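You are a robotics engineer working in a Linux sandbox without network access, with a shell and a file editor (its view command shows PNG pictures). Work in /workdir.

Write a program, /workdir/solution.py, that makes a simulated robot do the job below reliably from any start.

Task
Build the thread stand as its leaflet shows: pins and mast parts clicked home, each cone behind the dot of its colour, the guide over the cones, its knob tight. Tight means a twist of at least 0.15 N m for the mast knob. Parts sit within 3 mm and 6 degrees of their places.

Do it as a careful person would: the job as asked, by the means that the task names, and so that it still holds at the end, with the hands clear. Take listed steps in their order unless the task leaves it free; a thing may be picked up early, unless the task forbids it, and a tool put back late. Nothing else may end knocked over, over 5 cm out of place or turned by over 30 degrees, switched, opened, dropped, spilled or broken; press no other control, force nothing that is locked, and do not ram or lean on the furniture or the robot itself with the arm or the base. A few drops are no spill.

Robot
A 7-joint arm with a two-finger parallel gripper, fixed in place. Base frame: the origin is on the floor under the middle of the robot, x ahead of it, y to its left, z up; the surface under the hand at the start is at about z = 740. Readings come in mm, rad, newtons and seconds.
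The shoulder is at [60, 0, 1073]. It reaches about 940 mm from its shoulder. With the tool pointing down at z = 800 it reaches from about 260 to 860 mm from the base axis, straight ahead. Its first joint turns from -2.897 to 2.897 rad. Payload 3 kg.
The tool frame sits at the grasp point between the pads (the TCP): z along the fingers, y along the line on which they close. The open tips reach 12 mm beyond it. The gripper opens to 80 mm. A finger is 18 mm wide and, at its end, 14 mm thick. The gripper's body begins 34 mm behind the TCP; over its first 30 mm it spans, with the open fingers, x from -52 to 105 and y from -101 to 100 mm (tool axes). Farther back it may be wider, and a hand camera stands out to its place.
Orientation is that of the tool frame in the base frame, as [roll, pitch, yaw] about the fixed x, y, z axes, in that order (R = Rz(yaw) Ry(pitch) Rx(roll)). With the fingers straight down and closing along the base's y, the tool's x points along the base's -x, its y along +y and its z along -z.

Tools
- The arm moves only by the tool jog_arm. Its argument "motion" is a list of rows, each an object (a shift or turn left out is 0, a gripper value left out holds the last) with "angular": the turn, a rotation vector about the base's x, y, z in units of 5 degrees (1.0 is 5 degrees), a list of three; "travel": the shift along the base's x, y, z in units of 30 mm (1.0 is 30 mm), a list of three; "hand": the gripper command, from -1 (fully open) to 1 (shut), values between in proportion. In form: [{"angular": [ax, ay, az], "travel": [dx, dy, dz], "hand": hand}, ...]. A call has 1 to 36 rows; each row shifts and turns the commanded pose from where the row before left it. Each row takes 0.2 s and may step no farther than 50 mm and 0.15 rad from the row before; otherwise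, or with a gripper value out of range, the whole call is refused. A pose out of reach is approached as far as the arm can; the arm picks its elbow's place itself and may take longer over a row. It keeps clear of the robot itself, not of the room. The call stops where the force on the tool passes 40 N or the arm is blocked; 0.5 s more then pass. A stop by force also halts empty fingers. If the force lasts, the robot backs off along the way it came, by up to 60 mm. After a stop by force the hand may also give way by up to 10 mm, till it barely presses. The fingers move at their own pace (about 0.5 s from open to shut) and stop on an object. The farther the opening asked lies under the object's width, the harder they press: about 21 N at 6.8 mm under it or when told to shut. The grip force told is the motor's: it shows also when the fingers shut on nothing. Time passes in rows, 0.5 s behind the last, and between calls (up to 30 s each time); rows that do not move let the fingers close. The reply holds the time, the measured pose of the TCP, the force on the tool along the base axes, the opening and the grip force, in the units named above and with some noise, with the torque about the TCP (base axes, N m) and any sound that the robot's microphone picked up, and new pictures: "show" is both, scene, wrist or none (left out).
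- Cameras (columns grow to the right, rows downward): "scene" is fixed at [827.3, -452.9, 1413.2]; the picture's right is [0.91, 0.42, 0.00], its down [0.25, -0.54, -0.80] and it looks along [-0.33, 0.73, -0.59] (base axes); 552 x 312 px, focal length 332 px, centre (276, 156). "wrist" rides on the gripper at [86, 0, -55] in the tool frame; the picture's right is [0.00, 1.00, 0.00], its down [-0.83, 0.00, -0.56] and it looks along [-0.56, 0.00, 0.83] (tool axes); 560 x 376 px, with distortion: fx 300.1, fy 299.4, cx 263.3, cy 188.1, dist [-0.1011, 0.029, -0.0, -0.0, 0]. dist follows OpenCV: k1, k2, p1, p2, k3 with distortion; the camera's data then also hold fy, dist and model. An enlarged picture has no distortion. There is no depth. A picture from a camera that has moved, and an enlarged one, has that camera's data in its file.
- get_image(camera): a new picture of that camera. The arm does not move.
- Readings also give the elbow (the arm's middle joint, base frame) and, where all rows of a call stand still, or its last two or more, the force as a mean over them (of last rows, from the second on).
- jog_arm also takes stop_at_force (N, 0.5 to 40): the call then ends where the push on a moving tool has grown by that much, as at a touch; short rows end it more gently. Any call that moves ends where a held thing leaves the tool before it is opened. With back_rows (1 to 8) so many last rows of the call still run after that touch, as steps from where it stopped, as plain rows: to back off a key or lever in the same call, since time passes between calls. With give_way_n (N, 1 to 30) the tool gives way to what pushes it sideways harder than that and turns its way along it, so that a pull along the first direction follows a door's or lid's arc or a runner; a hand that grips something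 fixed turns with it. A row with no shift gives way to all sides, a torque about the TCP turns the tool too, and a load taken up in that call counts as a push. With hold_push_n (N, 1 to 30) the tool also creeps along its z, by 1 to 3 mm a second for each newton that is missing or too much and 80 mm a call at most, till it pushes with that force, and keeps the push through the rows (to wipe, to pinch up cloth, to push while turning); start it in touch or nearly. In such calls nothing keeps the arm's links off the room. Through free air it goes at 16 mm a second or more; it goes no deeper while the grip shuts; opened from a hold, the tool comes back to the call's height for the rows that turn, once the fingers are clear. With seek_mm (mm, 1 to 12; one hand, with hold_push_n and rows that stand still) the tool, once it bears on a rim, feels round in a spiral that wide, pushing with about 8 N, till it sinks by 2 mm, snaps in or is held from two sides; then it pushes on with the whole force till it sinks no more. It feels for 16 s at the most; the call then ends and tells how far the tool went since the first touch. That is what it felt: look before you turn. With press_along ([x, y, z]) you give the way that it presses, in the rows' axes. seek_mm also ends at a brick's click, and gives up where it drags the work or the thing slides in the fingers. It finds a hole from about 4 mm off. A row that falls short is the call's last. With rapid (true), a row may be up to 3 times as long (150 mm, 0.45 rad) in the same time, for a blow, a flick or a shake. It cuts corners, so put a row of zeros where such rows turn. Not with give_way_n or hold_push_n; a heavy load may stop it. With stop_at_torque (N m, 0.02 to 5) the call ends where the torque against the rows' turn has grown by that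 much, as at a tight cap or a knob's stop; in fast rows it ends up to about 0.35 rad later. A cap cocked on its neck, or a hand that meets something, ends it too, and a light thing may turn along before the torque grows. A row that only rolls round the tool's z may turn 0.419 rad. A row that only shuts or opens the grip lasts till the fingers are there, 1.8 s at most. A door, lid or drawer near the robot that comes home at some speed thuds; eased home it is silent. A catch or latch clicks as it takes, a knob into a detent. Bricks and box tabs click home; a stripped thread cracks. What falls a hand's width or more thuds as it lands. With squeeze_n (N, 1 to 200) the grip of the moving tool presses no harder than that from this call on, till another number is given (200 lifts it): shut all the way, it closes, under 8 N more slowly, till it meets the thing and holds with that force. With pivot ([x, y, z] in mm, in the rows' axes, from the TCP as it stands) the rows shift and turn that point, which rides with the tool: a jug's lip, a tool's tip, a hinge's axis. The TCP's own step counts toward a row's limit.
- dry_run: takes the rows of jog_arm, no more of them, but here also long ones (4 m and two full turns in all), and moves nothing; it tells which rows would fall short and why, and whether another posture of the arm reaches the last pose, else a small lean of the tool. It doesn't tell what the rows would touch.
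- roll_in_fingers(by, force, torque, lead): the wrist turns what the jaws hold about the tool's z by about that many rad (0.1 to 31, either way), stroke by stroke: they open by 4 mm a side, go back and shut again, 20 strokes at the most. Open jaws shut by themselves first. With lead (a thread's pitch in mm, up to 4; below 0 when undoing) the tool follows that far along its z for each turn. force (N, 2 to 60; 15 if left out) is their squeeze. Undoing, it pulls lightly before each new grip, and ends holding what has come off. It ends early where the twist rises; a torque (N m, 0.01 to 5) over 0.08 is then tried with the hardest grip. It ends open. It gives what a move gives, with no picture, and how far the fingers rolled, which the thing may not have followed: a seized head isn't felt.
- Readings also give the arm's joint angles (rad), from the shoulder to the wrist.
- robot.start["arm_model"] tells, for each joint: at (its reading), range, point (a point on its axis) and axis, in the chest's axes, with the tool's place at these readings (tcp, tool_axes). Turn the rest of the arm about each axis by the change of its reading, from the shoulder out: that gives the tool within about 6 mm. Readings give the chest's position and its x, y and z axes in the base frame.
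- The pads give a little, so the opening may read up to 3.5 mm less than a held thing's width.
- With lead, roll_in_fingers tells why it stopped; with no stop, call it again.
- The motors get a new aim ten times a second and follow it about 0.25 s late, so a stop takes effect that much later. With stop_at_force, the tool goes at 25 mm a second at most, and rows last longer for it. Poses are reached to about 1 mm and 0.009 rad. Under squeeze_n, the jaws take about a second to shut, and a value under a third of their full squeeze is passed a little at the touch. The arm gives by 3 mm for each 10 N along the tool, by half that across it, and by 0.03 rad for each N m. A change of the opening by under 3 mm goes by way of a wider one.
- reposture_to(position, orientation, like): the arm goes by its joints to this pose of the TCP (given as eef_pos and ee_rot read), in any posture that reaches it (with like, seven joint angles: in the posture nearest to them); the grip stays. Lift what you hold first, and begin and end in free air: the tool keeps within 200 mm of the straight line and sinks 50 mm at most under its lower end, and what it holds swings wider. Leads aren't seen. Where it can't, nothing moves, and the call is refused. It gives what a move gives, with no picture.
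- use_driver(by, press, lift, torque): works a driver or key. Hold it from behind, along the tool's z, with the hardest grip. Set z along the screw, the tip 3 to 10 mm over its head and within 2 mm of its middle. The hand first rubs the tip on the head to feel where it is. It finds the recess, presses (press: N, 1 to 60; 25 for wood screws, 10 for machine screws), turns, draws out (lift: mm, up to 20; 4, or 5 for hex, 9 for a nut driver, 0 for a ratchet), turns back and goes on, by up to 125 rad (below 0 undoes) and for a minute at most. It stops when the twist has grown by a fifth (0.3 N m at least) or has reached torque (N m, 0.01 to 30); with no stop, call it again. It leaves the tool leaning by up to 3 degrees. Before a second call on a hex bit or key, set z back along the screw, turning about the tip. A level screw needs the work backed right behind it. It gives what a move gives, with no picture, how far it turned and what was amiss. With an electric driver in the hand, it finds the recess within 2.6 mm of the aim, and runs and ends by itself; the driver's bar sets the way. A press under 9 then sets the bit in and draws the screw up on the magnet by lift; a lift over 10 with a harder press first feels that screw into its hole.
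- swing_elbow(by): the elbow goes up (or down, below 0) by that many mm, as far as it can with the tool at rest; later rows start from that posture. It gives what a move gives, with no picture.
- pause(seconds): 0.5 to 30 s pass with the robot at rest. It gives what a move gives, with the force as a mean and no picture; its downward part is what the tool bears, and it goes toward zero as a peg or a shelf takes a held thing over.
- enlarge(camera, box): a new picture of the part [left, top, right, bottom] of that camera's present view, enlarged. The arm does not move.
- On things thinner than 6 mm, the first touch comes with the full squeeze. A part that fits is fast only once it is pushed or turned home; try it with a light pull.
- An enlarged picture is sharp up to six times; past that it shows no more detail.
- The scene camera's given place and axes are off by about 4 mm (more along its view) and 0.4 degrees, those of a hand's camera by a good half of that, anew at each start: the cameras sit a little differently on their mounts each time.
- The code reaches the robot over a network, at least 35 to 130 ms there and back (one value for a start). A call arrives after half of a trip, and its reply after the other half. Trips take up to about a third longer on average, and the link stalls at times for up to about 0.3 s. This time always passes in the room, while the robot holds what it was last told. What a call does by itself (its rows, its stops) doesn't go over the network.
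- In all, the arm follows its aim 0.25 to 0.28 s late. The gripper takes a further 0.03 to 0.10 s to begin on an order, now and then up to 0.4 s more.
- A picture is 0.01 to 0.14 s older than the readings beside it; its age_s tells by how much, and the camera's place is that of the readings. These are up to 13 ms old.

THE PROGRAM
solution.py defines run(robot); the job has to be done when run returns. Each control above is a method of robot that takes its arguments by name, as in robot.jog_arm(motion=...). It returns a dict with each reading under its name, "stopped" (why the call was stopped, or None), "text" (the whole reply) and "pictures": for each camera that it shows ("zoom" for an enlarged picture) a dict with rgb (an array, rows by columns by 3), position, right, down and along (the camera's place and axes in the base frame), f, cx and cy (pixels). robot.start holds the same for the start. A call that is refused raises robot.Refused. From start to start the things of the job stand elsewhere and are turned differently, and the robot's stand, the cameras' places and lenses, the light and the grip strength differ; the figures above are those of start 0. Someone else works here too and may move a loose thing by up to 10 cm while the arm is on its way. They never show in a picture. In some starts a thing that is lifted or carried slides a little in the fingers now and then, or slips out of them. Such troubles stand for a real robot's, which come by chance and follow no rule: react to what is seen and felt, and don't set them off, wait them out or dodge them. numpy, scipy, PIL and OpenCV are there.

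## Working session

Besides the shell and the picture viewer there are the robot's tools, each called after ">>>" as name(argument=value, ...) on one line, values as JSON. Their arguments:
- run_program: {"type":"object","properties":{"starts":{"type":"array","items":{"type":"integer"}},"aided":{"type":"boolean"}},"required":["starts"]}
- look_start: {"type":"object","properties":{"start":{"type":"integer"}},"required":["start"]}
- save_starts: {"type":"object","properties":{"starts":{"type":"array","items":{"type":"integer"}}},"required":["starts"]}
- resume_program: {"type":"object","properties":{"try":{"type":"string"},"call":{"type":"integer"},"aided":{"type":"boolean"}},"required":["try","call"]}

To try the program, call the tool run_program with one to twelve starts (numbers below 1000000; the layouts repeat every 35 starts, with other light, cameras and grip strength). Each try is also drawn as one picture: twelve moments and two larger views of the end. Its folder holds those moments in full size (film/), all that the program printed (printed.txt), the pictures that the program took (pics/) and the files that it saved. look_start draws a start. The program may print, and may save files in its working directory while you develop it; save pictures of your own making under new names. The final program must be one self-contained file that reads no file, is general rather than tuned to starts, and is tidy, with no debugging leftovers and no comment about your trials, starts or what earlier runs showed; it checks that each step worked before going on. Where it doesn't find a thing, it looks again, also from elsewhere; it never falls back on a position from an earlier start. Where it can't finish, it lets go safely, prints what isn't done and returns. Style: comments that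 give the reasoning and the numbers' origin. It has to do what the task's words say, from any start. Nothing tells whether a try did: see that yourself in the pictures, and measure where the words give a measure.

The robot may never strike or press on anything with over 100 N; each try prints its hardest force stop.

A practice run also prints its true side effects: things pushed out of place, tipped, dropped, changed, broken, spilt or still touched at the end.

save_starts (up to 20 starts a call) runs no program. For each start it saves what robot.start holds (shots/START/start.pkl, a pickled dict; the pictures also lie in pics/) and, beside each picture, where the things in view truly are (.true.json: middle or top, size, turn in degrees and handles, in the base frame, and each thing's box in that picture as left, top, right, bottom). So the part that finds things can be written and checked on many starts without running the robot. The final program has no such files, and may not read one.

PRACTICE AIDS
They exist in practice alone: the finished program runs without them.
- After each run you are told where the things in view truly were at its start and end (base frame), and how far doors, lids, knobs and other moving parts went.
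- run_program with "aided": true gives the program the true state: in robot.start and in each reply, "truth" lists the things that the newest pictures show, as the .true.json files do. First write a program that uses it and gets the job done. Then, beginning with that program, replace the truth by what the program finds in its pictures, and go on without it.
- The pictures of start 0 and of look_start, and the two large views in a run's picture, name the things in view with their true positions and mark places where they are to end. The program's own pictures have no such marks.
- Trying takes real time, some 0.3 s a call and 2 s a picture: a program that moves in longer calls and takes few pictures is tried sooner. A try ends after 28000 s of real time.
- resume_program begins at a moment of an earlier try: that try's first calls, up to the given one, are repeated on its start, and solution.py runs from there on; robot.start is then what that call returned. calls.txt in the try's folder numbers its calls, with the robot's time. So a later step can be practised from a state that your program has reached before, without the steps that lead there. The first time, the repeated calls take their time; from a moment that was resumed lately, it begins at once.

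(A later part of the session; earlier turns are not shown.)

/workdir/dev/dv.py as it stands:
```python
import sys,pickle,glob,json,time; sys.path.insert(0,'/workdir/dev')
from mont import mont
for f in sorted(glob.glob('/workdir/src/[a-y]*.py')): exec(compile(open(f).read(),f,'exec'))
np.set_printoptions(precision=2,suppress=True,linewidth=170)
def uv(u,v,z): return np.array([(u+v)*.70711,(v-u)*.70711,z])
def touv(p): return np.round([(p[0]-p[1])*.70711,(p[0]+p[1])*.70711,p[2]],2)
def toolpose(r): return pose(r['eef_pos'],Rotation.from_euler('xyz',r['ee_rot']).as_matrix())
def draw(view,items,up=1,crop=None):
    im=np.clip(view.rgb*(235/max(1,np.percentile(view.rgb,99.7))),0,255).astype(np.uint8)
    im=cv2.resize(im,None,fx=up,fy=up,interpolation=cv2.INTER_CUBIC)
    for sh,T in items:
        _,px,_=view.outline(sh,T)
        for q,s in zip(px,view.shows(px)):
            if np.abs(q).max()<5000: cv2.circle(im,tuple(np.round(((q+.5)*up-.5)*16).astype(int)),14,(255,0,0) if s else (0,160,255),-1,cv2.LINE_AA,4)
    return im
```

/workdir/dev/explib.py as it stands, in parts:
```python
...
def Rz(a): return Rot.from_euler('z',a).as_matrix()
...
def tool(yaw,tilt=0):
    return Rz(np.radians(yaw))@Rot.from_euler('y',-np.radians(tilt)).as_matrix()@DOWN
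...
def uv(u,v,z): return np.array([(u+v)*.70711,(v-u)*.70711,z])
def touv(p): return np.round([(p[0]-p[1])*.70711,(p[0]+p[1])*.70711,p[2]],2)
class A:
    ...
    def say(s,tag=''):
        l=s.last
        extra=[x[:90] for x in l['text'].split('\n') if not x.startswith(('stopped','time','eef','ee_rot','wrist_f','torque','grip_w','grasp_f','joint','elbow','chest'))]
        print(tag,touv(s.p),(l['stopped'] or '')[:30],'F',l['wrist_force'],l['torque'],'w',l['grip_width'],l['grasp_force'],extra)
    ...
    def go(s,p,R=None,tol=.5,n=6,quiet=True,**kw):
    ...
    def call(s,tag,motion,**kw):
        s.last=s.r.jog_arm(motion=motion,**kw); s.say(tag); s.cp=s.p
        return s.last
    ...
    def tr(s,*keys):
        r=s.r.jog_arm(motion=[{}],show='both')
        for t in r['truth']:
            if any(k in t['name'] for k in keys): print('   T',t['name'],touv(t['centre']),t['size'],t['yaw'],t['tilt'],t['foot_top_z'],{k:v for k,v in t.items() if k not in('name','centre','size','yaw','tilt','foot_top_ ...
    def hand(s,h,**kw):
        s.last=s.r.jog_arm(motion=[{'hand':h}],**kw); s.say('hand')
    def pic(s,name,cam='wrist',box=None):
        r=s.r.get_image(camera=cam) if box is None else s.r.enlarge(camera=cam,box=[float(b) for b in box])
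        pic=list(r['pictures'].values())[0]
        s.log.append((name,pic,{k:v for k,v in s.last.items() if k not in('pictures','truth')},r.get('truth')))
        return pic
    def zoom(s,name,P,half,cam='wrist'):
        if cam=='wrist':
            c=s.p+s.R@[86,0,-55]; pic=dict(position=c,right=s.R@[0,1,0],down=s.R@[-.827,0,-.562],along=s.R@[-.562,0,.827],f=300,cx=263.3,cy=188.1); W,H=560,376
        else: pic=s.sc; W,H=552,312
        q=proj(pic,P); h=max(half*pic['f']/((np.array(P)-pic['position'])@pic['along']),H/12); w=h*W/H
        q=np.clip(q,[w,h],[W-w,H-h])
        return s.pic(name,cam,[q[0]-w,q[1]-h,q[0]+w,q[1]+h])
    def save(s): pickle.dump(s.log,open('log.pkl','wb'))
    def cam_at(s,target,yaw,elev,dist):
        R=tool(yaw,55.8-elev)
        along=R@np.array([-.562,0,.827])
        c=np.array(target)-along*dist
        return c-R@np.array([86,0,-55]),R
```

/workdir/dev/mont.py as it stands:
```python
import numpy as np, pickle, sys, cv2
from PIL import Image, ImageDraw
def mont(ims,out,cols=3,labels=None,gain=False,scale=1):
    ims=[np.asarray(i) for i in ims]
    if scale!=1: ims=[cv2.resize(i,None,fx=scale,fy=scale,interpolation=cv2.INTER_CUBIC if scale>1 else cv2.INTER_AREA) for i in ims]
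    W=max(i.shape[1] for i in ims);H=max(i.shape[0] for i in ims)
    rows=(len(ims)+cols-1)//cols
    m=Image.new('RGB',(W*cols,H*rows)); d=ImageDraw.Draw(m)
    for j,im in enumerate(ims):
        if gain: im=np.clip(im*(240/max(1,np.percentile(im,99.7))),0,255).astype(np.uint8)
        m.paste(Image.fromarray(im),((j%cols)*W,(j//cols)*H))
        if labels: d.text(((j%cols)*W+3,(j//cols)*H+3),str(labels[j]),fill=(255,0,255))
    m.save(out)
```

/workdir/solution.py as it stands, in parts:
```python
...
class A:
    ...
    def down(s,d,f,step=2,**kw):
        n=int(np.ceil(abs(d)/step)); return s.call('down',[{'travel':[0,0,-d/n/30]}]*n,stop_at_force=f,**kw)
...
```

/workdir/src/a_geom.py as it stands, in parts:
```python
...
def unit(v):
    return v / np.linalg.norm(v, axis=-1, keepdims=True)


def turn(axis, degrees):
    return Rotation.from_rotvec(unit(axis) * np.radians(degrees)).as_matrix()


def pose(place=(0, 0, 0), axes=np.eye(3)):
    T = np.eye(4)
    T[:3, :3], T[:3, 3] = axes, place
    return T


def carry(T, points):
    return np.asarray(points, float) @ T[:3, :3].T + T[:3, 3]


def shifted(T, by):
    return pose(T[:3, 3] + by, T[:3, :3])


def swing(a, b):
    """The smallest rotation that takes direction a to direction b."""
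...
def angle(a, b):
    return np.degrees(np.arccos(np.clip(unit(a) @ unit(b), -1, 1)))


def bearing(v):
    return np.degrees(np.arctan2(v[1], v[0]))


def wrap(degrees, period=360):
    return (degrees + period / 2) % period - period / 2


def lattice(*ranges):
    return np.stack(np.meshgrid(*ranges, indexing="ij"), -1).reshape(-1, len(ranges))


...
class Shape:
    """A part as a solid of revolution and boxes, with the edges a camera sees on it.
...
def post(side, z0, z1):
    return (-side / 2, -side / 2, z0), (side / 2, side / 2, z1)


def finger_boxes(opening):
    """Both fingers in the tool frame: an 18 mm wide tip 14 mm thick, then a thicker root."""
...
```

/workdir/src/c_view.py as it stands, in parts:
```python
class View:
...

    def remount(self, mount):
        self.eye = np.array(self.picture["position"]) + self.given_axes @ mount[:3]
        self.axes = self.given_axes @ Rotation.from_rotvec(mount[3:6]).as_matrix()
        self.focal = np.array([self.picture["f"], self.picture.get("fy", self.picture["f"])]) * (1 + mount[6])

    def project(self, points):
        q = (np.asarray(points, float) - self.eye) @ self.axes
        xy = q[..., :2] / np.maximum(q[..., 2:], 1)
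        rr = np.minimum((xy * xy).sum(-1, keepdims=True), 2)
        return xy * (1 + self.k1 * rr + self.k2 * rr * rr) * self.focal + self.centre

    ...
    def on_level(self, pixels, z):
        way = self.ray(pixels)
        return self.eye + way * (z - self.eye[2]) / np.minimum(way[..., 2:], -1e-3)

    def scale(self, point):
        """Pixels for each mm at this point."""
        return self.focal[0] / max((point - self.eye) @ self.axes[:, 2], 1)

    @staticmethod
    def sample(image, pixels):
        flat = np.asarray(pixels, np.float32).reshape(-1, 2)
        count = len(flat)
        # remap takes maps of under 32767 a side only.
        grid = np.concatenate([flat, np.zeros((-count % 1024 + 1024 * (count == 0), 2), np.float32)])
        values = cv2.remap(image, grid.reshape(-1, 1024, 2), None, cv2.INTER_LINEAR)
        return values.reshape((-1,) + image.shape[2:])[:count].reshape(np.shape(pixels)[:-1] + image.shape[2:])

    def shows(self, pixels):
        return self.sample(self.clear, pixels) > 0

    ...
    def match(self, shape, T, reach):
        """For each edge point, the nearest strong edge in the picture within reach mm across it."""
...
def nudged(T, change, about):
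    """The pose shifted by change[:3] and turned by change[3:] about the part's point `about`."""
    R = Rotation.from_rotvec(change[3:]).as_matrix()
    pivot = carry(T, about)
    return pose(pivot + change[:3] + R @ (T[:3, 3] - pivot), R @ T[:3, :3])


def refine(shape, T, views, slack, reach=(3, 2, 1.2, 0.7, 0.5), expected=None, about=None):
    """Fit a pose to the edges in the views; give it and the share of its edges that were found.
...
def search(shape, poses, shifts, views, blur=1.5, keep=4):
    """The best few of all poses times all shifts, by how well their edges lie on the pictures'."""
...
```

```bash
cd /workdir; d=$(ls -d runs/*|tail -1); head -30 $d/printed.txt | cut -c1-230; tail -1 $d/calls.txt; python3 - $d <<'EOF'
import sys; sys.path.insert(0,'dev')
from mont import *
L=pickle.load(open(sys.argv[1]+'/log.pkl','rb'))
mont([l[1]['rgb'] for l in L],'pics/a.png',4,labels=[l[0] for l in L],gain=True,scale=.7)
EOF
```

```text
hand [377.1  639.86 860.1 ]  F [0.0, 0.4, 0.4] [0.01, 0.02, 0.0] w 8.7 26.1 ['mean force: [-0.06, 0.19, 0.12]']
at [277.68 564.63 887.6 ]
push [276.83 564.91 876.7 ]  F [-0.4, -0.6, 2.8] [-0.05, 0.07, -0.01] w 8.7 26.1 ['mean force: [-0.37, 0.08, 0.93]']
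push [277.26 565.62 865.9 ]  F [-1.3, -0.6, 13.4] [0.0, 0.12, 0.02] w 8.7 26.1 ['mean force: [-1.33, -0.14, 8.45]', 'heard: snap']
hand [277.19 565.69 865.8 ]  F [0.6, -0.2, 0.3] [0.01, 0.01, 0.0] w 29.7 0.1 ['mean force: [-0.01, 0.13, 0.04]']
hand [369.39 403.48 771.1 ]  F [-0.4, 0.1, 0.1] [-0.01, -0.04, -0.01] w 29.8 25.5 ['mean force: [-0.46, 0.47, 0.98]']
at [276.9  565.55 902.5 ]
down [276.41 565.62 879.9 ]  F [0.5, -0.3, 0.3] [0.0, 0.0, 0.0] w 29.8 26.0 []
down [275.91 565.26 867.8 ]  F [-0.1, -0.1, 0.0] [0.01, -0.02, 0.01] w 29.8 25.7 []
down [276.48 565.83 856.3 ]  F [0.0, 0.3, -0.1] [0.02, -0.03, 0.0] w 29.8 25.9 []
down [276.13 565.9  849.1 ]  F [0.1, 0.0, -0.7] [-0.01, 0.02, -0.01] w 29.8 26.5 []
hand [276.13 565.9  849.2 ]  F [0.3, 0.3, -0.5] [-0.03, 0.02, -0.02] w 49.8 0.0 ['mean force: [0.1, 0.27, -0.1]']
   T cone holder [405.17 490.03 766.  ] [50.0, 48.0, 34.0] -55.0 0 [749.0, 783.0] {}
   T cone holder [584.78 499.93 764.  ] [50.0, 48.0, 34.0] -65.0 20 [737.0, 791.0] {}
   T cone holder [275.77 565.69 790.  ] [50.0, 48.0, 34.0] -161.0 0 [773.0, 807.0] {}
   T cone holder [504.88 379.01 766.  ] [50.0, 48.0, 34.0] -81.0 0 [749.0, 783.0] {}
hand [-57.06 542.57 809.8 ]  F [0.2, -0.2, -0.6] [-0.02, 0.06, 0.01] w 34.8 26.2 ['mean force: [0.1, 0.05, 0.17]']
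at [276.62 565.26 899.5 ]
down [277.4  564.49 848.  ]  F [-0.5, -0.5, 0.0] [0.03, -0.02, 0.03] w 34.8 26.2 []
hand [277.61 564.42 848.2 ]  F [-0.2, 0.8, -0.7] [0.01, -0.02, -0.02] w 60.0 0.0 ['mean force: [-0.12, -0.11, -0.38]']
   T yellow thread cone [276.48 564.98 814.  ] [46.0, 46.0, 75.0] -46.0 0 [777.0, 852.0] {}
hand [-112.5   458.99  762.5 ]  F [0.8, 0.2, 0.3] [-0.02, 0.02, 0.03] w 30.0 26.4 ['mean force: [0.27, -0.01, 0.32]']
at [276.41 565.33 893.6 ]
down [275.99 566.61 865.5 ] stopped in row 16: the force o F [1.7, 1.1, -0.4] [-0.01, 0.0, 0.04] w 30.0 26.2 []
hand [276.06 566.54 865.4 ]  F [-0.3, 1.3, -0.8] [0.04, 0.01, -0.01] w 49.7 0.1 ['mean force: [-0.08, 0.02, -0.04]']
   T spool cap [ 19.09 678.12 752.  ] [32.0, 30.0, 12.0] 96.0 27 [737.0, 768.0] {}
   T spool cap [275.77 565.69 858.  ] [32.0, 30.0, 12.0] 9.0 0 [852.0, 864.0] {}
   T spool cap [-227.69  442.65  753.  ] [32.0, 30.0, 12.0] 70.0 31 [737.0, 769.0] {}
hand [416.77 575.87 871.3 ]  F [0.1, 0.0, -0.2] [0.01, 0.02, -0.01] w 16.8 26.1 ['mean force: [0.05, 0.03, -0.11]']
at [176.99 618.51 894.6 ]
160 190.8 s enlarge
```

View /workdir/pics/a.png

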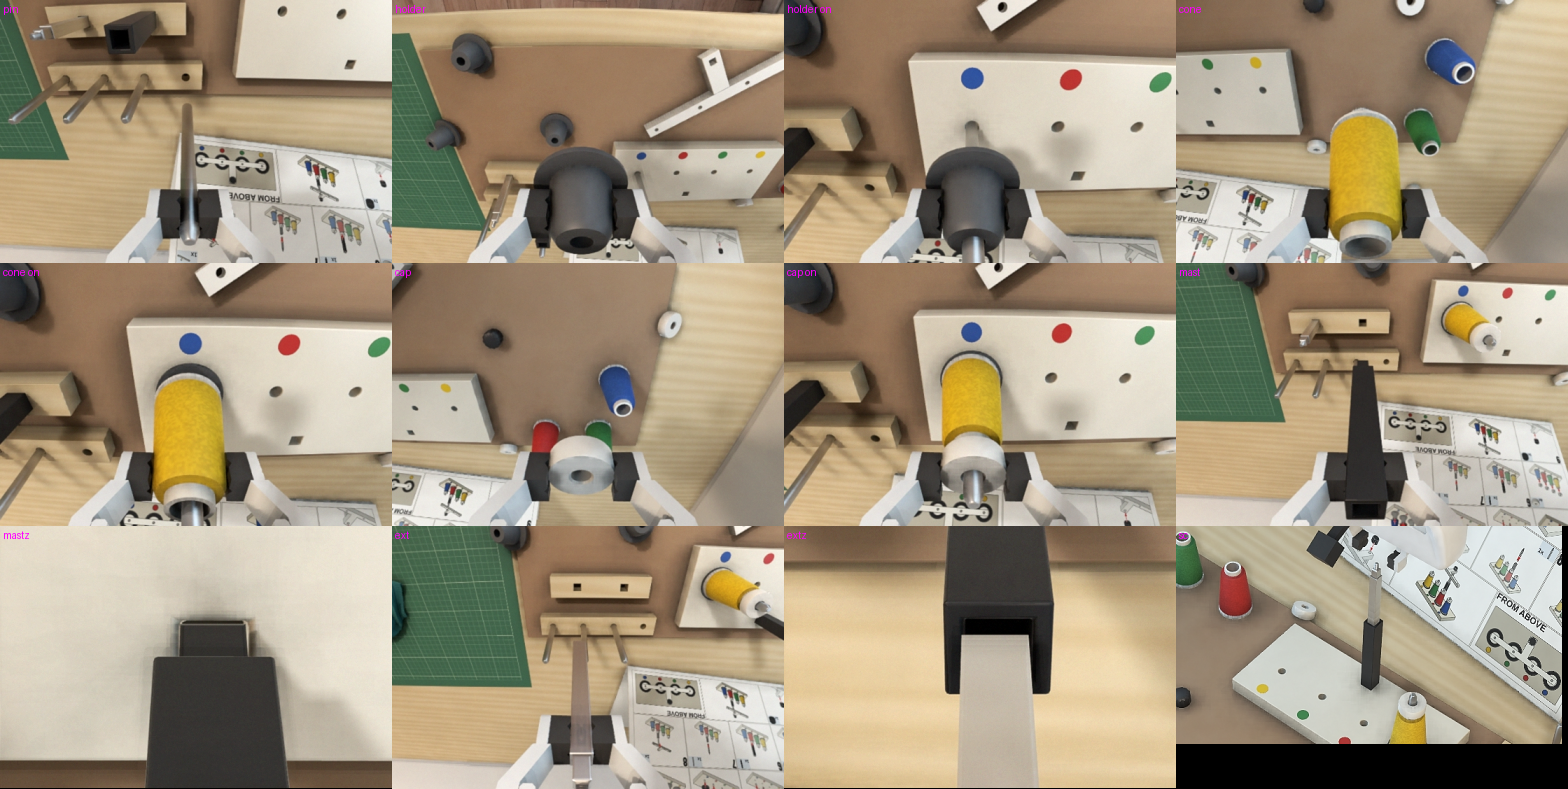

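```bash
cd /workdir; cat dev/explib.py > solution.py; cat >> solution.py <<'EOF'
def run(robot):
    a=A.__new__(A); a.r=robot; a.last=robot.jog_arm(motion=[{}],show='scene'); a.log=[]; a.cp=a.p; a.cR=a.R; a.sc=a.last['pictures']['scene']
    R=tool(45); DN=[0,0,-1]
    def op(w): return 1-w/40
    def pick(p,w,R=R,hi=960,name=''):
        a.go([a.p[0],a.p[1],max(hi,a.p[2])],tol=4); a.go([p[0],p[1],hi],R,hand=op(w),tol=4); a.go(p+[0,0,25],tol=2); a.go(p); off=a.p-p
        a.hand(1); a.go(a.p+[0,0,30],tol=4,step=15); a.go([p[0],p[1],hi],tol=4); a.pic(name); return off
    def put(p,R=R,hi=960): a.go([p[0],p[1],hi],R,tol=4); a.go(p+[0,0,10],tol=2); a.go(p); print('at',touv(a.p))
    def leave(w,*k): a.hand(op(w)); a.go(a.p+[0,0,50],tol=4); a.tr(*k)
    S=(177.34,619.3)
    for yaw,el in ((45,45),(100,50)):
        p,Rr=a.cam_at(uv(*S,970),yaw,el,170); a.go(p,Rr,tol=4); a.zoom('ext',uv(*S,965),25)
    y=np.radians(169.46+90)
    g=uv(176.79,429.26,762.5)+45*np.array([np.cos(y),np.sin(y),0])
    o=pick(g,45,tool(79.46),hi=1040,name='guide'); o=Rz(np.radians(225-79.46))@o*[1,1,0]
    a.go(uv(170,500,1040),tool(150),tol=4)
    put(uv(S[0],S[1]-9,999)+o,tool(225),hi=1040); a.pic('g over')
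    a.call('push',[{}]*10,hold_push_n=3,press_along=DN); a.pic('g'); a.call('push',[{}]*10,hold_push_n=6,press_along=DN); a.pic('g'); leave(45,'guide','mast')
    a.go(uv(170,500,1040),tool(135),tol=4)
    o=pick(uv(-.4,460.9,763),45,hi=1040,name='knob'); a.zoom('knob',a.p+[0,0,-5],25)
    put(uv(*S,1000)+o*[1,1,0],hi=1040); a.pic('k over')
    a.call('push',[{}]*10,hold_push_n=4,press_along=DN); a.pic('k'); a.save()
    for i in range(3):
        a.last=robot.roll_in_fingers(by=31,force=20,torque=.25,lead=.8); print(a.last['text'].split('chest axes')[1][55:]); a.say('roll'); a.pic('k')
        if a.last['stopped']: break
    a.go(a.p+[0,0,40],tol=4); a.tr('knob','guide')
    a.zoom('sc',uv(*S,930),100,'scene')
    a.save()
EOF
```

```text
(no output)
```

>>> resume_program(try="008_start1", call=160, aided=true)

```text
start 1: the program ran to its end; ended at 422 s after 76 calls; force stops 0; side effects: none; picture: runs/009_start1/film.png
truly, at the start (base frame, mm): cone holder middle [633.0, 60.0, 766.0], turned -55.0 degrees; yellow thread cone middle [342.0, 424.0, 786.0], turned -45.0 degrees; spool cap middle [493.0, 466.0, 752.0], turned 96.0 degrees; cone holder middle [767.0, -60.0, 764.0], turned -65.0 degrees; green thread cone middle [339.0, 548.0, 786.0], turned -45.0 degrees; spool cap middle [245.0, 405.0, 755.0], turned 10.0 degrees; cone holder middle [546.0, 24.0, 766.0], turned -160.0 degrees; red thread cone middle [402.0, 484.0, 786.0], turned -45.0 degrees; spool cap middle [448.0, 683.0, 746.0], turned -115.0 degrees; cone holder middle [625.0, -89.0, 766.0], turned -81.0 degrees; blue thread cone middle [254.0, 487.0, 786.0], turned -54.0 degrees; spool cap middle [152.0, 474.0, 753.0], turned 70.0 degrees; thread guide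 middle [423.0, 151.0, 756.0], turned 169.0 degrees; spool pin middle [719.0, 186.0, 810.0], turned -45.0 degrees; spool pin middle [754.0, 151.0, 810.0], turned -45.0 degrees; spool pin middle [790.0, 115.0, 810.0], turned -45.0 degrees
truly, at the end (base frame, mm): cone holder middle [633.0, 60.0, 766.0], turned -55.0 degrees; yellow thread cone middle [595.0, 204.0, 814.0], turned -46.0 degrees; spool cap middle [494.0, 467.0, 752.0], turned 96.0 degrees; cone holder middle [768.0, -60.0, 764.0], turned -64.0 degrees; green thread cone middle [339.0, 548.0, 786.0], turned -45.0 degrees; spool cap middle [595.0, 205.0, 858.0], turned 9.0 degrees; cone holder middle [595.0, 205.0, 790.0], turned -161.0 degrees; red thread cone middle [402.0, 484.0, 786.0], turned -45.0 degrees; spool cap middle [448.0, 683.0, 746.0], turned -115.0 degrees; cone holder middle [625.0, -89.0, 766.0], turned -81.0 degrees; blue thread cone middle [254.0, 487.0, 786.0], turned -54.0 degrees; spool cap middle [151.0, 474.0, 753.0], turned 71.0 degrees; thread guide middle [544.0, 295.0, 970.0], turned -47.0 degrees; spool pin middle [595.0, 205.0, 816.0], turned -45.0 degrees; spool pin middle [755.0, 151.0, 810.0], turned -45.0 degrees; spool pin middle [790.0, 115.0, 810.0], turned -45.0 degrees
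hand [202.09 391.74 763.3 ]  F [-0.2, 0.7, 0.2] [-0.01, -0.01, 0.01] w 21.5 25.9 ['mean force: [0.21, 0.36, 0.39]']
at [177.06 609.53 998.4 ]
push [177.34 609.81 985.6 ]  F [-0.1, 1.7, -1.4] [0.08, 0.0, 0.03] w 21.3 26.3 ['mean force: [0.02, 0.08, -0.19]']
push [177.7  610.02 977.5 ]  F [0.2, -0.2, 4.6] [0.08, -0.01, -0.03] w 21.3 26.0 ['mean force: [-0.46, 1.16, 2.91]']
hand [177.7  610.02 977.5 ]  F [0.4, -0.3, 0.3] [-0.02, 0.01, -0.01] w 45.4 0.0 ['mean force: [0.0, 0.02, 0.32]']
   T thread guide [177.48 593.27 969.  ] [224.0, 73.0, 14.0] -45.0 5 [955.0, 982.0] {}
hand [-2.8000e-01  4.6089e+02  7.6290e+02]  F [-0.6, -0.4, 0.7] [-0.03, 0.0, 0.0] w 23.0 26.0 ['mean force: [0.13, 0.22, -0.17]']
at [ 176.28  619.64 1000.2 ]
push [176.64 619.29 995.8 ]  F [-0.3, -0.7, 3.9] [0.07, 0.03, 0.02] w 23.0 26.0 ['mean force: [-0.5, -0.56, 2.94]']
ingers rolled: 17.628
strokes: 7
roll [177.48 618.58 994.8 ]  F [1.0, 0.3, -1.3] [-0.03, 0.03, -0.01] w 36.9 0.0 ['mean force: [-0.13, -0.02, -0.45]', 'fingers rolled: 17.628', 'strokes: 7']
ingers rolled: 18.85
strokes: 7
roll [176.21 619.71 993.5 ]  F [1.0, -0.3, 0.5] [0.01, 0.01, -0.01] w 37.0 0.1 ['mean force: [0.04, -0.04, 0.18]', 'fingers rolled: 18.85', 'strokes: 7']
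ingers rolled: 1.518
strokes: 3
stopped: the twist at the wrist rose to the torque asked for
roll [176.78 619.   993.2 ] the twist at the wrist rose to F [0.1, 0.5, 0.2] [0.05, 0.03, 0.01] w 36.0 0.1 ['mean force: [0.01, 0.15, 0.13]', 'fingers rolled: 1.518', 'strokes: 3']
   T thread guide [176.07 593.27 970.  ] [224.0, 73.0, 14.0] -47.0 0 [963.0, 977.0] {}
```

```bash
cd /workdir; d=$(ls -d runs/*|tail -1); head -8 $d/printed.txt | cut -c1-230; tail -1 $d/calls.txt; python3 - $d <<'EOF'
import sys; sys.path.insert(0,'dev')
from mont import *
L=pickle.load(open(sys.argv[1]+'/log.pkl','rb'))
mont([l[1]['rgb'] for l in L],'pics/a.png',4,labels=[l[0] for l in L],gain=True,scale=.65)
EOF
```

```text
hand [202.09 391.74 763.3 ]  F [-0.2, 0.7, 0.2] [-0.01, -0.01, 0.01] w 21.5 25.9 ['mean force: [0.21, 0.36, 0.39]']
at [177.06 609.53 998.4 ]
push [177.34 609.81 985.6 ]  F [-0.1, 1.7, -1.4] [0.08, 0.0, 0.03] w 21.3 26.3 ['mean force: [0.02, 0.08, -0.19]']
push [177.7  610.02 977.5 ]  F [0.2, -0.2, 4.6] [0.08, -0.01, -0.03] w 21.3 26.0 ['mean force: [-0.46, 1.16, 2.91]']
hand [177.7  610.02 977.5 ]  F [0.4, -0.3, 0.3] [-0.02, 0.01, -0.01] w 45.4 0.0 ['mean force: [0.0, 0.02, 0.32]']
   T thread guide [177.48 593.27 969.  ] [224.0, 73.0, 14.0] -45.0 5 [955.0, 982.0] {}
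hand [-2.8000e-01  4.6089e+02  7.6290e+02]  F [-0.6, -0.4, 0.7] [-0.03, 0.0, 0.0] w 23.0 26.0 ['mean force: [0.13, 0.22, -0.17]']
at [ 176.28  619.64 1000.2 ]
236 421.8 s enlarge
```

View /workdir/pics/a.png

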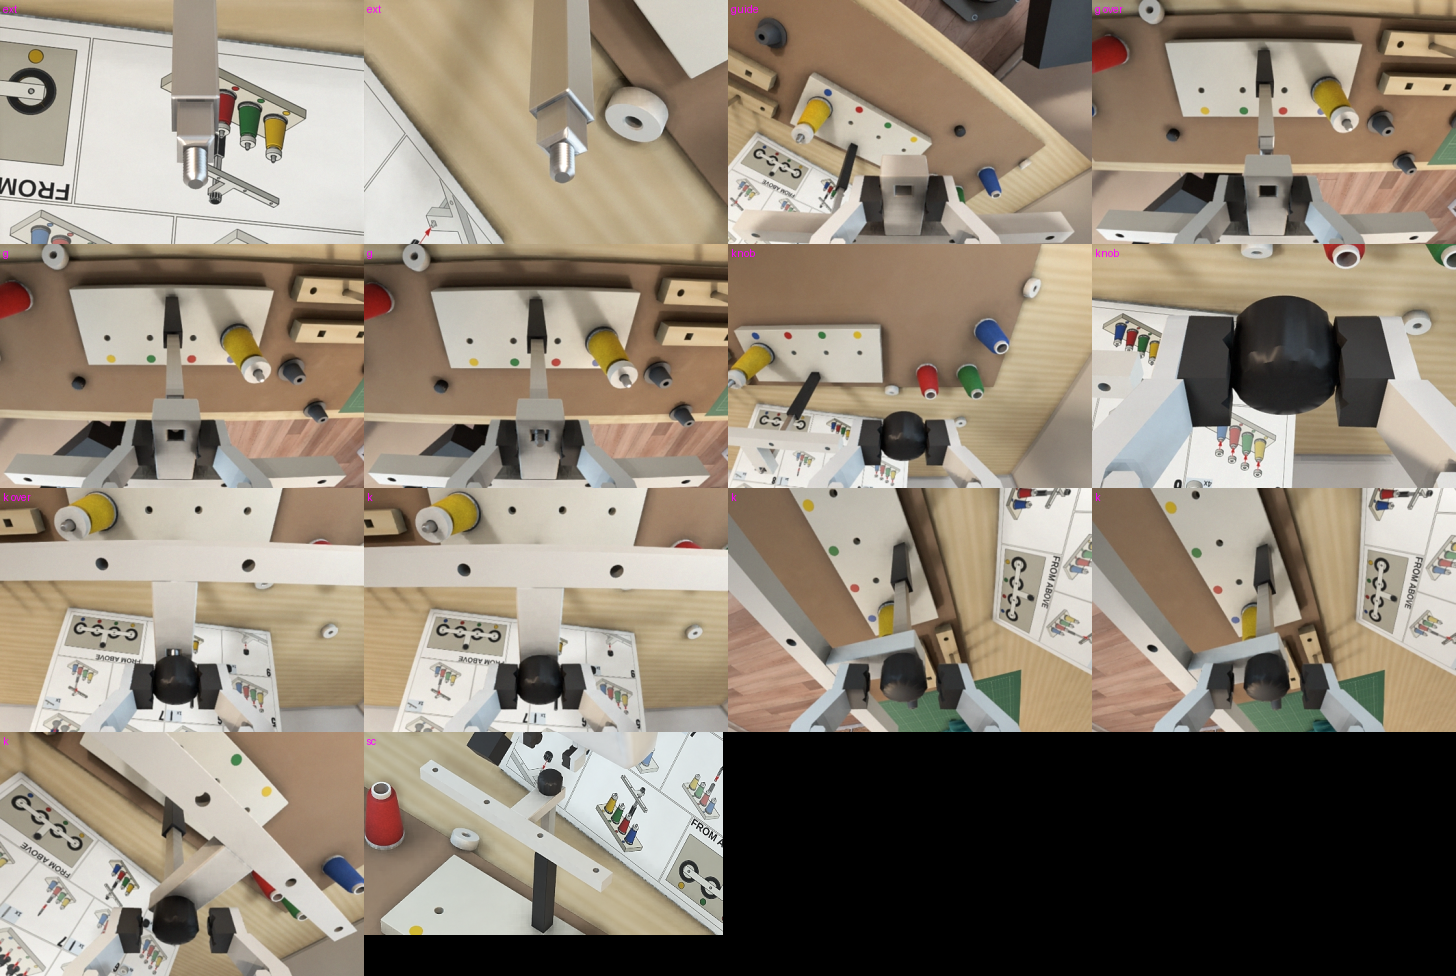

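```bash
cd /workdir; df -h . | tail -1; python3 - <<'EOF'
s=open('src/c_view.py').read()
old=s[:s.index("    def remount")]
new='''class Camera:
    """A picture's camera. mount: the correction of its place, its turn and its focal length."""

    def __init__(self, picture, mount):
        self.picture = picture
        self.size = np.array(picture["rgb"].shape[1::-1])
        # The given centre counts from a pixel's corner, OpenCV from its middle.
        self.centre = np.array([picture["cx"], picture["cy"]]) - 0.5
        self.k1, self.k2 = picture.get("dist", (0, 0))[:2]
        u, _, v = np.linalg.svd(np.array([picture["right"], picture["down"], picture["along"]], float).T)
        self.given_axes = u @ v
        self.remount(mount)

'''
s=s.replace(old,new)
s=s.replace('''    @staticmethod
    def sample''','''
class View(Camera):
    """A picture taken with the tool at a known pose, so that the fingers can be left out of it."""

    def __init__(self, picture, mount, tool=None, opening=80.0):
        super().__init__(picture, mount)
        self.rgb = np.asarray(picture["rgb"])
        # Logarithms make edges the same in light and shade; the offset keeps grain down.
        self.log = np.log(self.rgb + np.float32(4 + 0.2 * self.rgb.mean()))
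        self.clear = np.ones(self.rgb.shape[:2], np.uint8)
        if tool is not None:
            for low, high in finger_boxes(opening):
                corners = carry(tool, lattice(*zip(np.subtract(low, 0.8), np.add(high, 0.8))))
                cv2.fillConvexPoly(self.clear, cv2.convexHull(self.project(corners).astype(np.int32)), 0)
        self._fields = {}

    def plan_view(self, corner, count, pitch):
        """The picture laid onto the level plane through corner: colours and where they are valid."""
        grid = lattice(np.arange(count[0]), np.arange(count[1]), [0]).reshape(*count, 3) * pitch + corner
        pixels = self.project(grid)
        return self.sample(self.rgb, pixels).astype(np.float32), self.shows(pixels)

    @staticmethod
    def sample''')
open('src/c_view.py','w').write(s)
EOF
cat > src/b_parts.py <<'EOF'
# The kit, as measured with the hand camera. Heights count from the bench, which the task puts at 740.
BENCH = 740.0
BOARD_TOP = BENCH + 9          # the brown board that the kit is laid out on
PLATE_TOP = BOARD_TOP + 23.5
PIN_PLACES = (-99, -33, 33, 99)  # along the plate; its frame lies in its top, in the middle of the pin row
DOT_ROW, MAST_ROW = -38, 54      # in front of and behind the pin row

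PLATE = Shape(boxes=[((-140, -50, -23.5), (140, 74, 0))], squares=[(0, MAST_ROW, 0, 10.9)], step=3,
              rings=[(x, y, z, r) for x in PIN_PLACES for y, z, r in ((0, 0, 4.75), (DOT_ROW, 0.3, 7))])
PIN = Shape([(0, 3.8), (0.8, 4.5), (117.5, 4.5), (123, 2.3)], rings=[(0, 0, 0.8, 4.5), (0, 0, 123, 2.3)])
HOLDER = Shape([(0, 24.9), (3.7, 24.9), (3.71, 16.4), (34, 12.7)],
               rings=[(0, 0, 0, 24.9), (0, 0, 3.7, 24.9), (0, 0, 3.71, 16.4), (0, 0, 34, 12.7), (0, 0, 34, 4.9)])
CONE = Shape([(0, 23), (6, 22.4), (65, 16.2), (69, 11), (75, 11)],
             rings=[(0, 0, 0, 23), (0, 0, 6, 22.4), (0, 0, 69, 11), (0, 0, 75, 11), (0, 0, 75, 8.3)], step=2.5)
CAP = Shape([(0, 15.8), (12, 15.8)], rings=[(0, 0, z, r) for z in (0, 12) for r in (15.8, 5.2)])
MAST = Shape(boxes=[post(10, 0, 18), post(16.7, 18, 134)], squares=[(0, 0, 134, 10.9)], step=3)
EXTENSION = Shape([(106, 2.5), (113, 2.5), (114, 1.8)], boxes=[post(10, 0, 94), post(8, 94, 105)],
                  rings=[(0, 0, 114, 1.8)])
# The guide's frame lies under its square hole; the bar is MAST_ROW in front of it, over the pins.
GUIDE = Shape(boxes=[((-112, -62, 0), (112, -46, 14)), ((-11, -46, 0), (11, 11, 14))], step=3,
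              rings=[(x, -MAST_ROW, z, 2.5) for x in PIN_PLACES for z in (0, 14)],
              squares=[(0, 0, z, 8.6) for z in (0, 14)])
KNOB = Shape([(0, 11.6), (15, 11.6), (18, 10)], rings=[(0, 0, 0, 11.6), (0, 0, 17, 10.8)], step=1.5)


EOF
cat > src/d_arm.py <<'EOF'
class Trouble(Exception):
    """A step went wrong in a way that looking again may mend."""


SHOULDER = np.array([60.0, 0.0, 1073.0])
FINGERS_DOWN = np.diag([-1.0, 1.0, -1.0])


def tool_axes(heading, lean=0.0):
    """Fingers down and the camera looking along the heading; a lean above 0 tips the fingers that way."""
    return turn(Z, heading) @ turn(Y, -lean) @ FINGERS_DOWN


def wrist_roll(T):
    """How far the hand is turned from facing away from the shoulder; the last joint allows -119 to 209."""
    level = swing(T[:3, 2], -Z) @ T[:3, :3]
    return wrap(bearing(-level[:, 0]) - bearing(T[:3, 3] - SHOULDER) - 45) + 45


def wrist_point(T):
    """Where forearm and wrist meet: by the arm model 207 behind the TCP and 88 off the tool's axis."""
    behind = T[:3, 3] - 207 * T[:3, 2]
    outward = unit((behind - SHOULDER) * (1, 1, 0))
    return behind - 88 * unit(outward - (outward @ T[:3, 2]) * T[:3, 2])


def reachable(T):
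    """With room to spare: the arm is straight with its wrist 719 from the shoulder, and folded at 230."""
    return 250 < np.linalg.norm(wrist_point(T) - SHOULDER) < 704 and -108 < wrist_roll(T) < 201


def between(A, B, step):
    """Poses from A to B, a row apart. The hand rolls the way that its last joint allows."""
    headings = [wrist_roll(T) + bearing(T[:3, 3] - SHOULDER) for T in (A, B)]
    leans = [Rotation.from_matrix(swing(-Z, T[:3, 2])).as_rotvec() for T in (A, B)]
    turning = np.hypot(np.radians(headings[1] - headings[0]), np.linalg.norm(leans[1] - leans[0]))
    count = int(max(np.linalg.norm(B[:3, 3] - A[:3, 3]) / step, turning / min(0.125, step / 100))) + 1
    return [pose(A[:3, 3] + s * (B[:3, 3] - A[:3, 3]),
                 Rotation.from_rotvec(leans[0] + s * (leans[1] - leans[0])).as_matrix()
                 @ tool_axes(headings[0] + s * (headings[1] - headings[0])))
            for s in np.arange(1, count + 1) / count]


class Arm:
    """The robot's controls, in poses."""

    def __init__(self, robot):
        self.robot = robot
        self.mount = np.zeros(7)
        self.note(robot.start)
        self.first = self.T, robot.start["pictures"]["wrist"]

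    def note(self, reply):
        self.reply = reply
        self.T = pose(reply["eef_pos"], Rotation.from_euler("xyz", reply["ee_rot"]).as_matrix())
        self.opening = reply["grip_width"]
        return reply

    @property
    def place(self):
        return self.T[:3, 3]

    def jog(self, rows, **options):
        return self.note(self.robot.jog_arm(motion=rows, **options))

    def follow(self, poses, opening=None, step=45.0, **options):
        """Go through the poses; give why the arm stopped early, if it did."""
        rows, last = [], self.T
        for goal in poses:
            # The arm follows 0.25 s late: a still row keeps it from cutting the corner.
            rows += [{}] if rows else []
            for T in between(last, goal, step):
                spin = Rotation.from_matrix(T[:3, :3] @ last[:3, :3].T).as_rotvec(degrees=True)
                rows.append({"travel": list((T[:3, 3] - last[:3, 3]) / 30), "angular": list(spin / 5)})
                last = T
        if opening is not None:
            rows[0]["hand"] = 1 - opening / 40
        for first in range(0, len(rows), 36):
            if self.jog(rows[first:first + 36], **options)["stopped"]:
                return self.reply["stopped"]
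        return None

    def move(self, *poses, **options):
        stopped = self.follow(poses, **options)
        if stopped:
            raise Trouble(stopped)

    def settle(self, T, within=0.6, point=np.zeros(3)):
        """Correct until a point riding with the tool is level with its place; each move errs by about 1 mm."""
        for _ in range(5):
            off = carry(T, point) - carry(self.T, point)
            askew = Rotation.from_matrix(T[:3, :3] @ self.T[:3, :3].T).magnitude() > 0.012
            if np.linalg.norm(off[:2]) < within and abs(off[2]) < within + 0.7 and not askew:
                return
            if askew:
                self.move(T, step=20)
            else:
                self.move(shifted(self.T, off), step=20)

    def grip(self, opening):
        self.jog([{"hand": 1 - opening / 40}])

    def camera(self, T=None):
        """The hand camera as it is with the tool at T."""
        camera = Camera(self.first[1], self.mount)
        motion = (self.T if T is None else T) @ np.linalg.inv(self.first[0])
        camera.eye, camera.axes = carry(motion, camera.eye), motion[:3, :3] @ camera.axes
        return camera

    def look(self, points=None):
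        """A hand camera picture, enlarged (sharp up to six times) to just hold the points."""
        if points is None:
            picture = self.robot.get_image(camera="wrist")["pictures"]["wrist"]
        else:
            camera = self.camera()
            pixels = np.clip(camera.project(points), 0, camera.size)
            low, high = pixels.min(0), pixels.max(0)
            half = camera.size / 2 * np.clip(((high - low) / camera.size).max(), 1 / 6, 1)
            middle = np.clip((low + high) / 2, half, camera.size - half)
            box = np.r_[middle - half, middle + half]
            picture = self.robot.enlarge(camera="wrist", box=[float(v) for v in box])["pictures"]["zoom"]
        return View(picture, self.mount, self.T, self.opening)

    def facing(self, target, heading, dip, distance):
        """The tool pose at which the camera looks at the target along a heading, dip degrees down."""
        T = pose(axes=tool_axes(heading, 55.8 - dip))   # the camera dips 55.8 with the fingers straight down
        camera = self.camera(T)
        return shifted(T, target - distance * camera.axes[:, 2] - camera.eye)


def around(shape, T, margin):
    """The corners of a part's box, with a margin."""
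    return carry(T, lattice(*zip(shape.low - margin, shape.high + margin)))


EOF
cat > src/e_plate.py <<'EOF'
def find_plate(view):
    """The plate's pose by its row of four dots with the row of four holes behind it, or None."""
    middle = view.on_level(view.size / 2, PLATE_TOP)
    corner = middle - (450, 450, 0)
    image, valid = view.plan_view(corner, (900, 900), 1.0)
    ground = cv2.medianBlur(image.astype(np.uint8), 31).astype(np.float32)
    marks = (np.abs(np.log((image + 8) / (ground + 8))).max(2) > 0.22) & valid
    _, _, stats, centres = cv2.connectedComponentsWithStats(marks.astype(np.uint8))
    # Holes (71 mm2) and dots (154 mm2) are round spots; blur may widen or thin them.
    area, extent = stats[:, cv2.CC_STAT_AREA], stats[:, 2:4].max(1)
    spots = np.c_[centres[:, ::-1], 0 * area][(area > 25) & (area < 330) & (extent ** 2 < 2.4 * area)] + corner
    pattern = np.array([(x, y, 0) for y in (DOT_ROW, 0) for x in PIN_PLACES] + [(0, MAST_ROW, 0)], float)
    guesses = []
    for a, b in np.argwhere(np.abs(np.linalg.norm(spots[:, None] - spots, axis=2) - 198) < 6):
        axes = turn(Z, bearing(spots[b] - spots[a]))
        T = pose((spots[a] + spots[b]) / 2 - DOT_ROW * axes[:, 1], axes)
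        hits = np.linalg.norm(carry(T, pattern)[:, None] - spots, axis=2).min(1) < 4
        if hits[:4].all() and hits.sum() >= 6:
            guesses.append(refine(PLATE, T, [view], (10, 10, 3, 0.1, 0.1, 5)))
    T, quality = max(guesses, key=lambda guess: guess[1], default=(None, 0))
    return T if quality > 0.55 else None


def calibrate(views, plate):
    """The camera's mount and the plate's pose that fit pictures of the plate from several sides."""
    mount = np.zeros(7)
    # The task puts the camera about 2.5 mm and 0.25 degrees off; the lens is known to a few per mille.
    slack = np.r_[[3.0] * 3, [0.005] * 3, 0.002, [20.0] * 3, [0.003, 0.003, 0.2]]
    poses = [refine(PLATE, search(PLATE, [plate], lattice(*[np.arange(-10, 11.0)] * 2, [0]), [view])[0],
                    [view], (5, 5, 3, 1, 1, 2))[0] for view in views]
    for reach in (1.0, 1.0, 0.7, 0.5):
        matches = [(view, *view.match(PLATE, T, reach)) for view, T in zip(views, poses)]

        def misfit(change):
            T = nudged(plate, change[7:], np.zeros(3))
            errors = [(change + np.r_[mount, np.zeros(6)]) / slack * 0.2]
            for view, points, found, normals, strength in matches:
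                view.remount(mount + change[:7])
                error = ((view.project(carry(T, points)) - found) * normals).sum(1) / view.scale(T[:3, 3])
                # The plate's rounded rim and its shadow are less exact than the dots and holes.
                marking = (np.abs(points[:, 0]) < 130) & (np.abs(points[:, 1] - 12) < 59)
                errors.append(error * np.sqrt(strength) * np.where(marking, 1, 0.3))
            return np.concatenate(errors)

        change = least_squares(misfit, np.zeros(13), loss="soft_l1", f_scale=0.1, x_scale=slack).x
        misfit(change)
        mount, plate = mount + change[:7], nudged(plate, change[7:], np.zeros(3))
        poses = [plate] * len(views)
    return mount, plate


EOF
cat > dev/build.py <<'EOF'
import glob,sys
src=''.join(open(f).read() for f in sorted(glob.glob('/workdir/src/[a-y]*.py')))
head=open('/workdir/src/0_head.txt').read() if glob.glob('/workdir/src/0_head.txt') else ''
for extra in sys.argv[1:]: src+='\n\n'+open(extra).read()
open('/workdir/solution.py','w').write(head+src.rstrip()+'\n')
EOF
cat > dev/collect.py <<'EOF'
import pickle
def run(robot):
    arm=Arm(robot); log=[]
    def look(tag,points=None):
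        v=arm.look(points); log.append((tag,v.picture,arm.T,arm.opening)); return v
    sc=Camera(robot.start['pictures']['scene'],np.zeros(7))
    az=bearing(sc.on_level(sc.size/2,BENCH)-SHOULDER)
    plate=None
    for d in (0,-40,40):
        arm.move(arm.facing(SHOULDER*(1,1,0)+turn(Z,az+d)@X*600+Z*PLATE_TOP,az+d,72,400))
        plate=find_plate(look('first'))
        print(az,d,None if plate is None else (plate[:3,3].round(1),bearing(plate[:3,0])))
        if plate is not None: break
    if plate is not None:
        h=bearing(plate[:3,1]); views=[]
        for dh,dip,dist in ((0,88,250),(55,60,300),(0,48,330),(-55,60,300)):
            arm.move(arm.facing(carry(plate,[0,5,0]),h+dh,dip,dist)); views.append(look('cal',around(PLATE,plate,5)))
        arm.mount,plate=calibrate(views,plate)
        print('mount',(arm.mount*[1,1,1,57,57,57,100]).round(2),plate[:3,3].round(2),bearing(plate[:3,0]),angle(plate[:3,2],Z))
        for x,y in ((-300,-100),(-300,110),(0,110),(0,-100),(330,-100),(330,110)):
            t=carry(plate,[x,y,-25])
            for dip in (75,68,60,52,45):
                T=arm.facing(t,h,dip,400)
                if reachable(T): break
            arm.move(T); look('survey')
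        r=robot.dry_run(motion=[{'travel':[10,0,0]},{'travel':[-10,0,0]}]); print(r)
    pickle.dump(dict(log=log,mount=arm.mount,plate=plate,truth=robot.start.get('truth')),open('log.pkl','wb'))
EOF
python3 dev/build.py dev/collect.py; python3 - <<'EOF'
exec(open('/workdir/dev/dv.py').read())
L4=pickle.load(open('runs/004_start1/log.pkl','rb'))
V=[View(L4[i][1],np.zeros(7),toolpose(L4[i][2])) for i in (11,13,15,17)]
t=time.time();T=find_plate(V[1]);print(touv(T[:3,3]),time.time()-t)
m,T=calibrate(V,T);print(m*[1,1,1,57,57,57,100],touv(T[:3,3]),time.time()-t)
EOF
```

```text
/dev/vda        252G  1.6G   80G   2% /
Traceback (most recent call last):
  File "<stdin>", line 4, in <module>
TypeError: 'NoneType' object is not subscriptable
```

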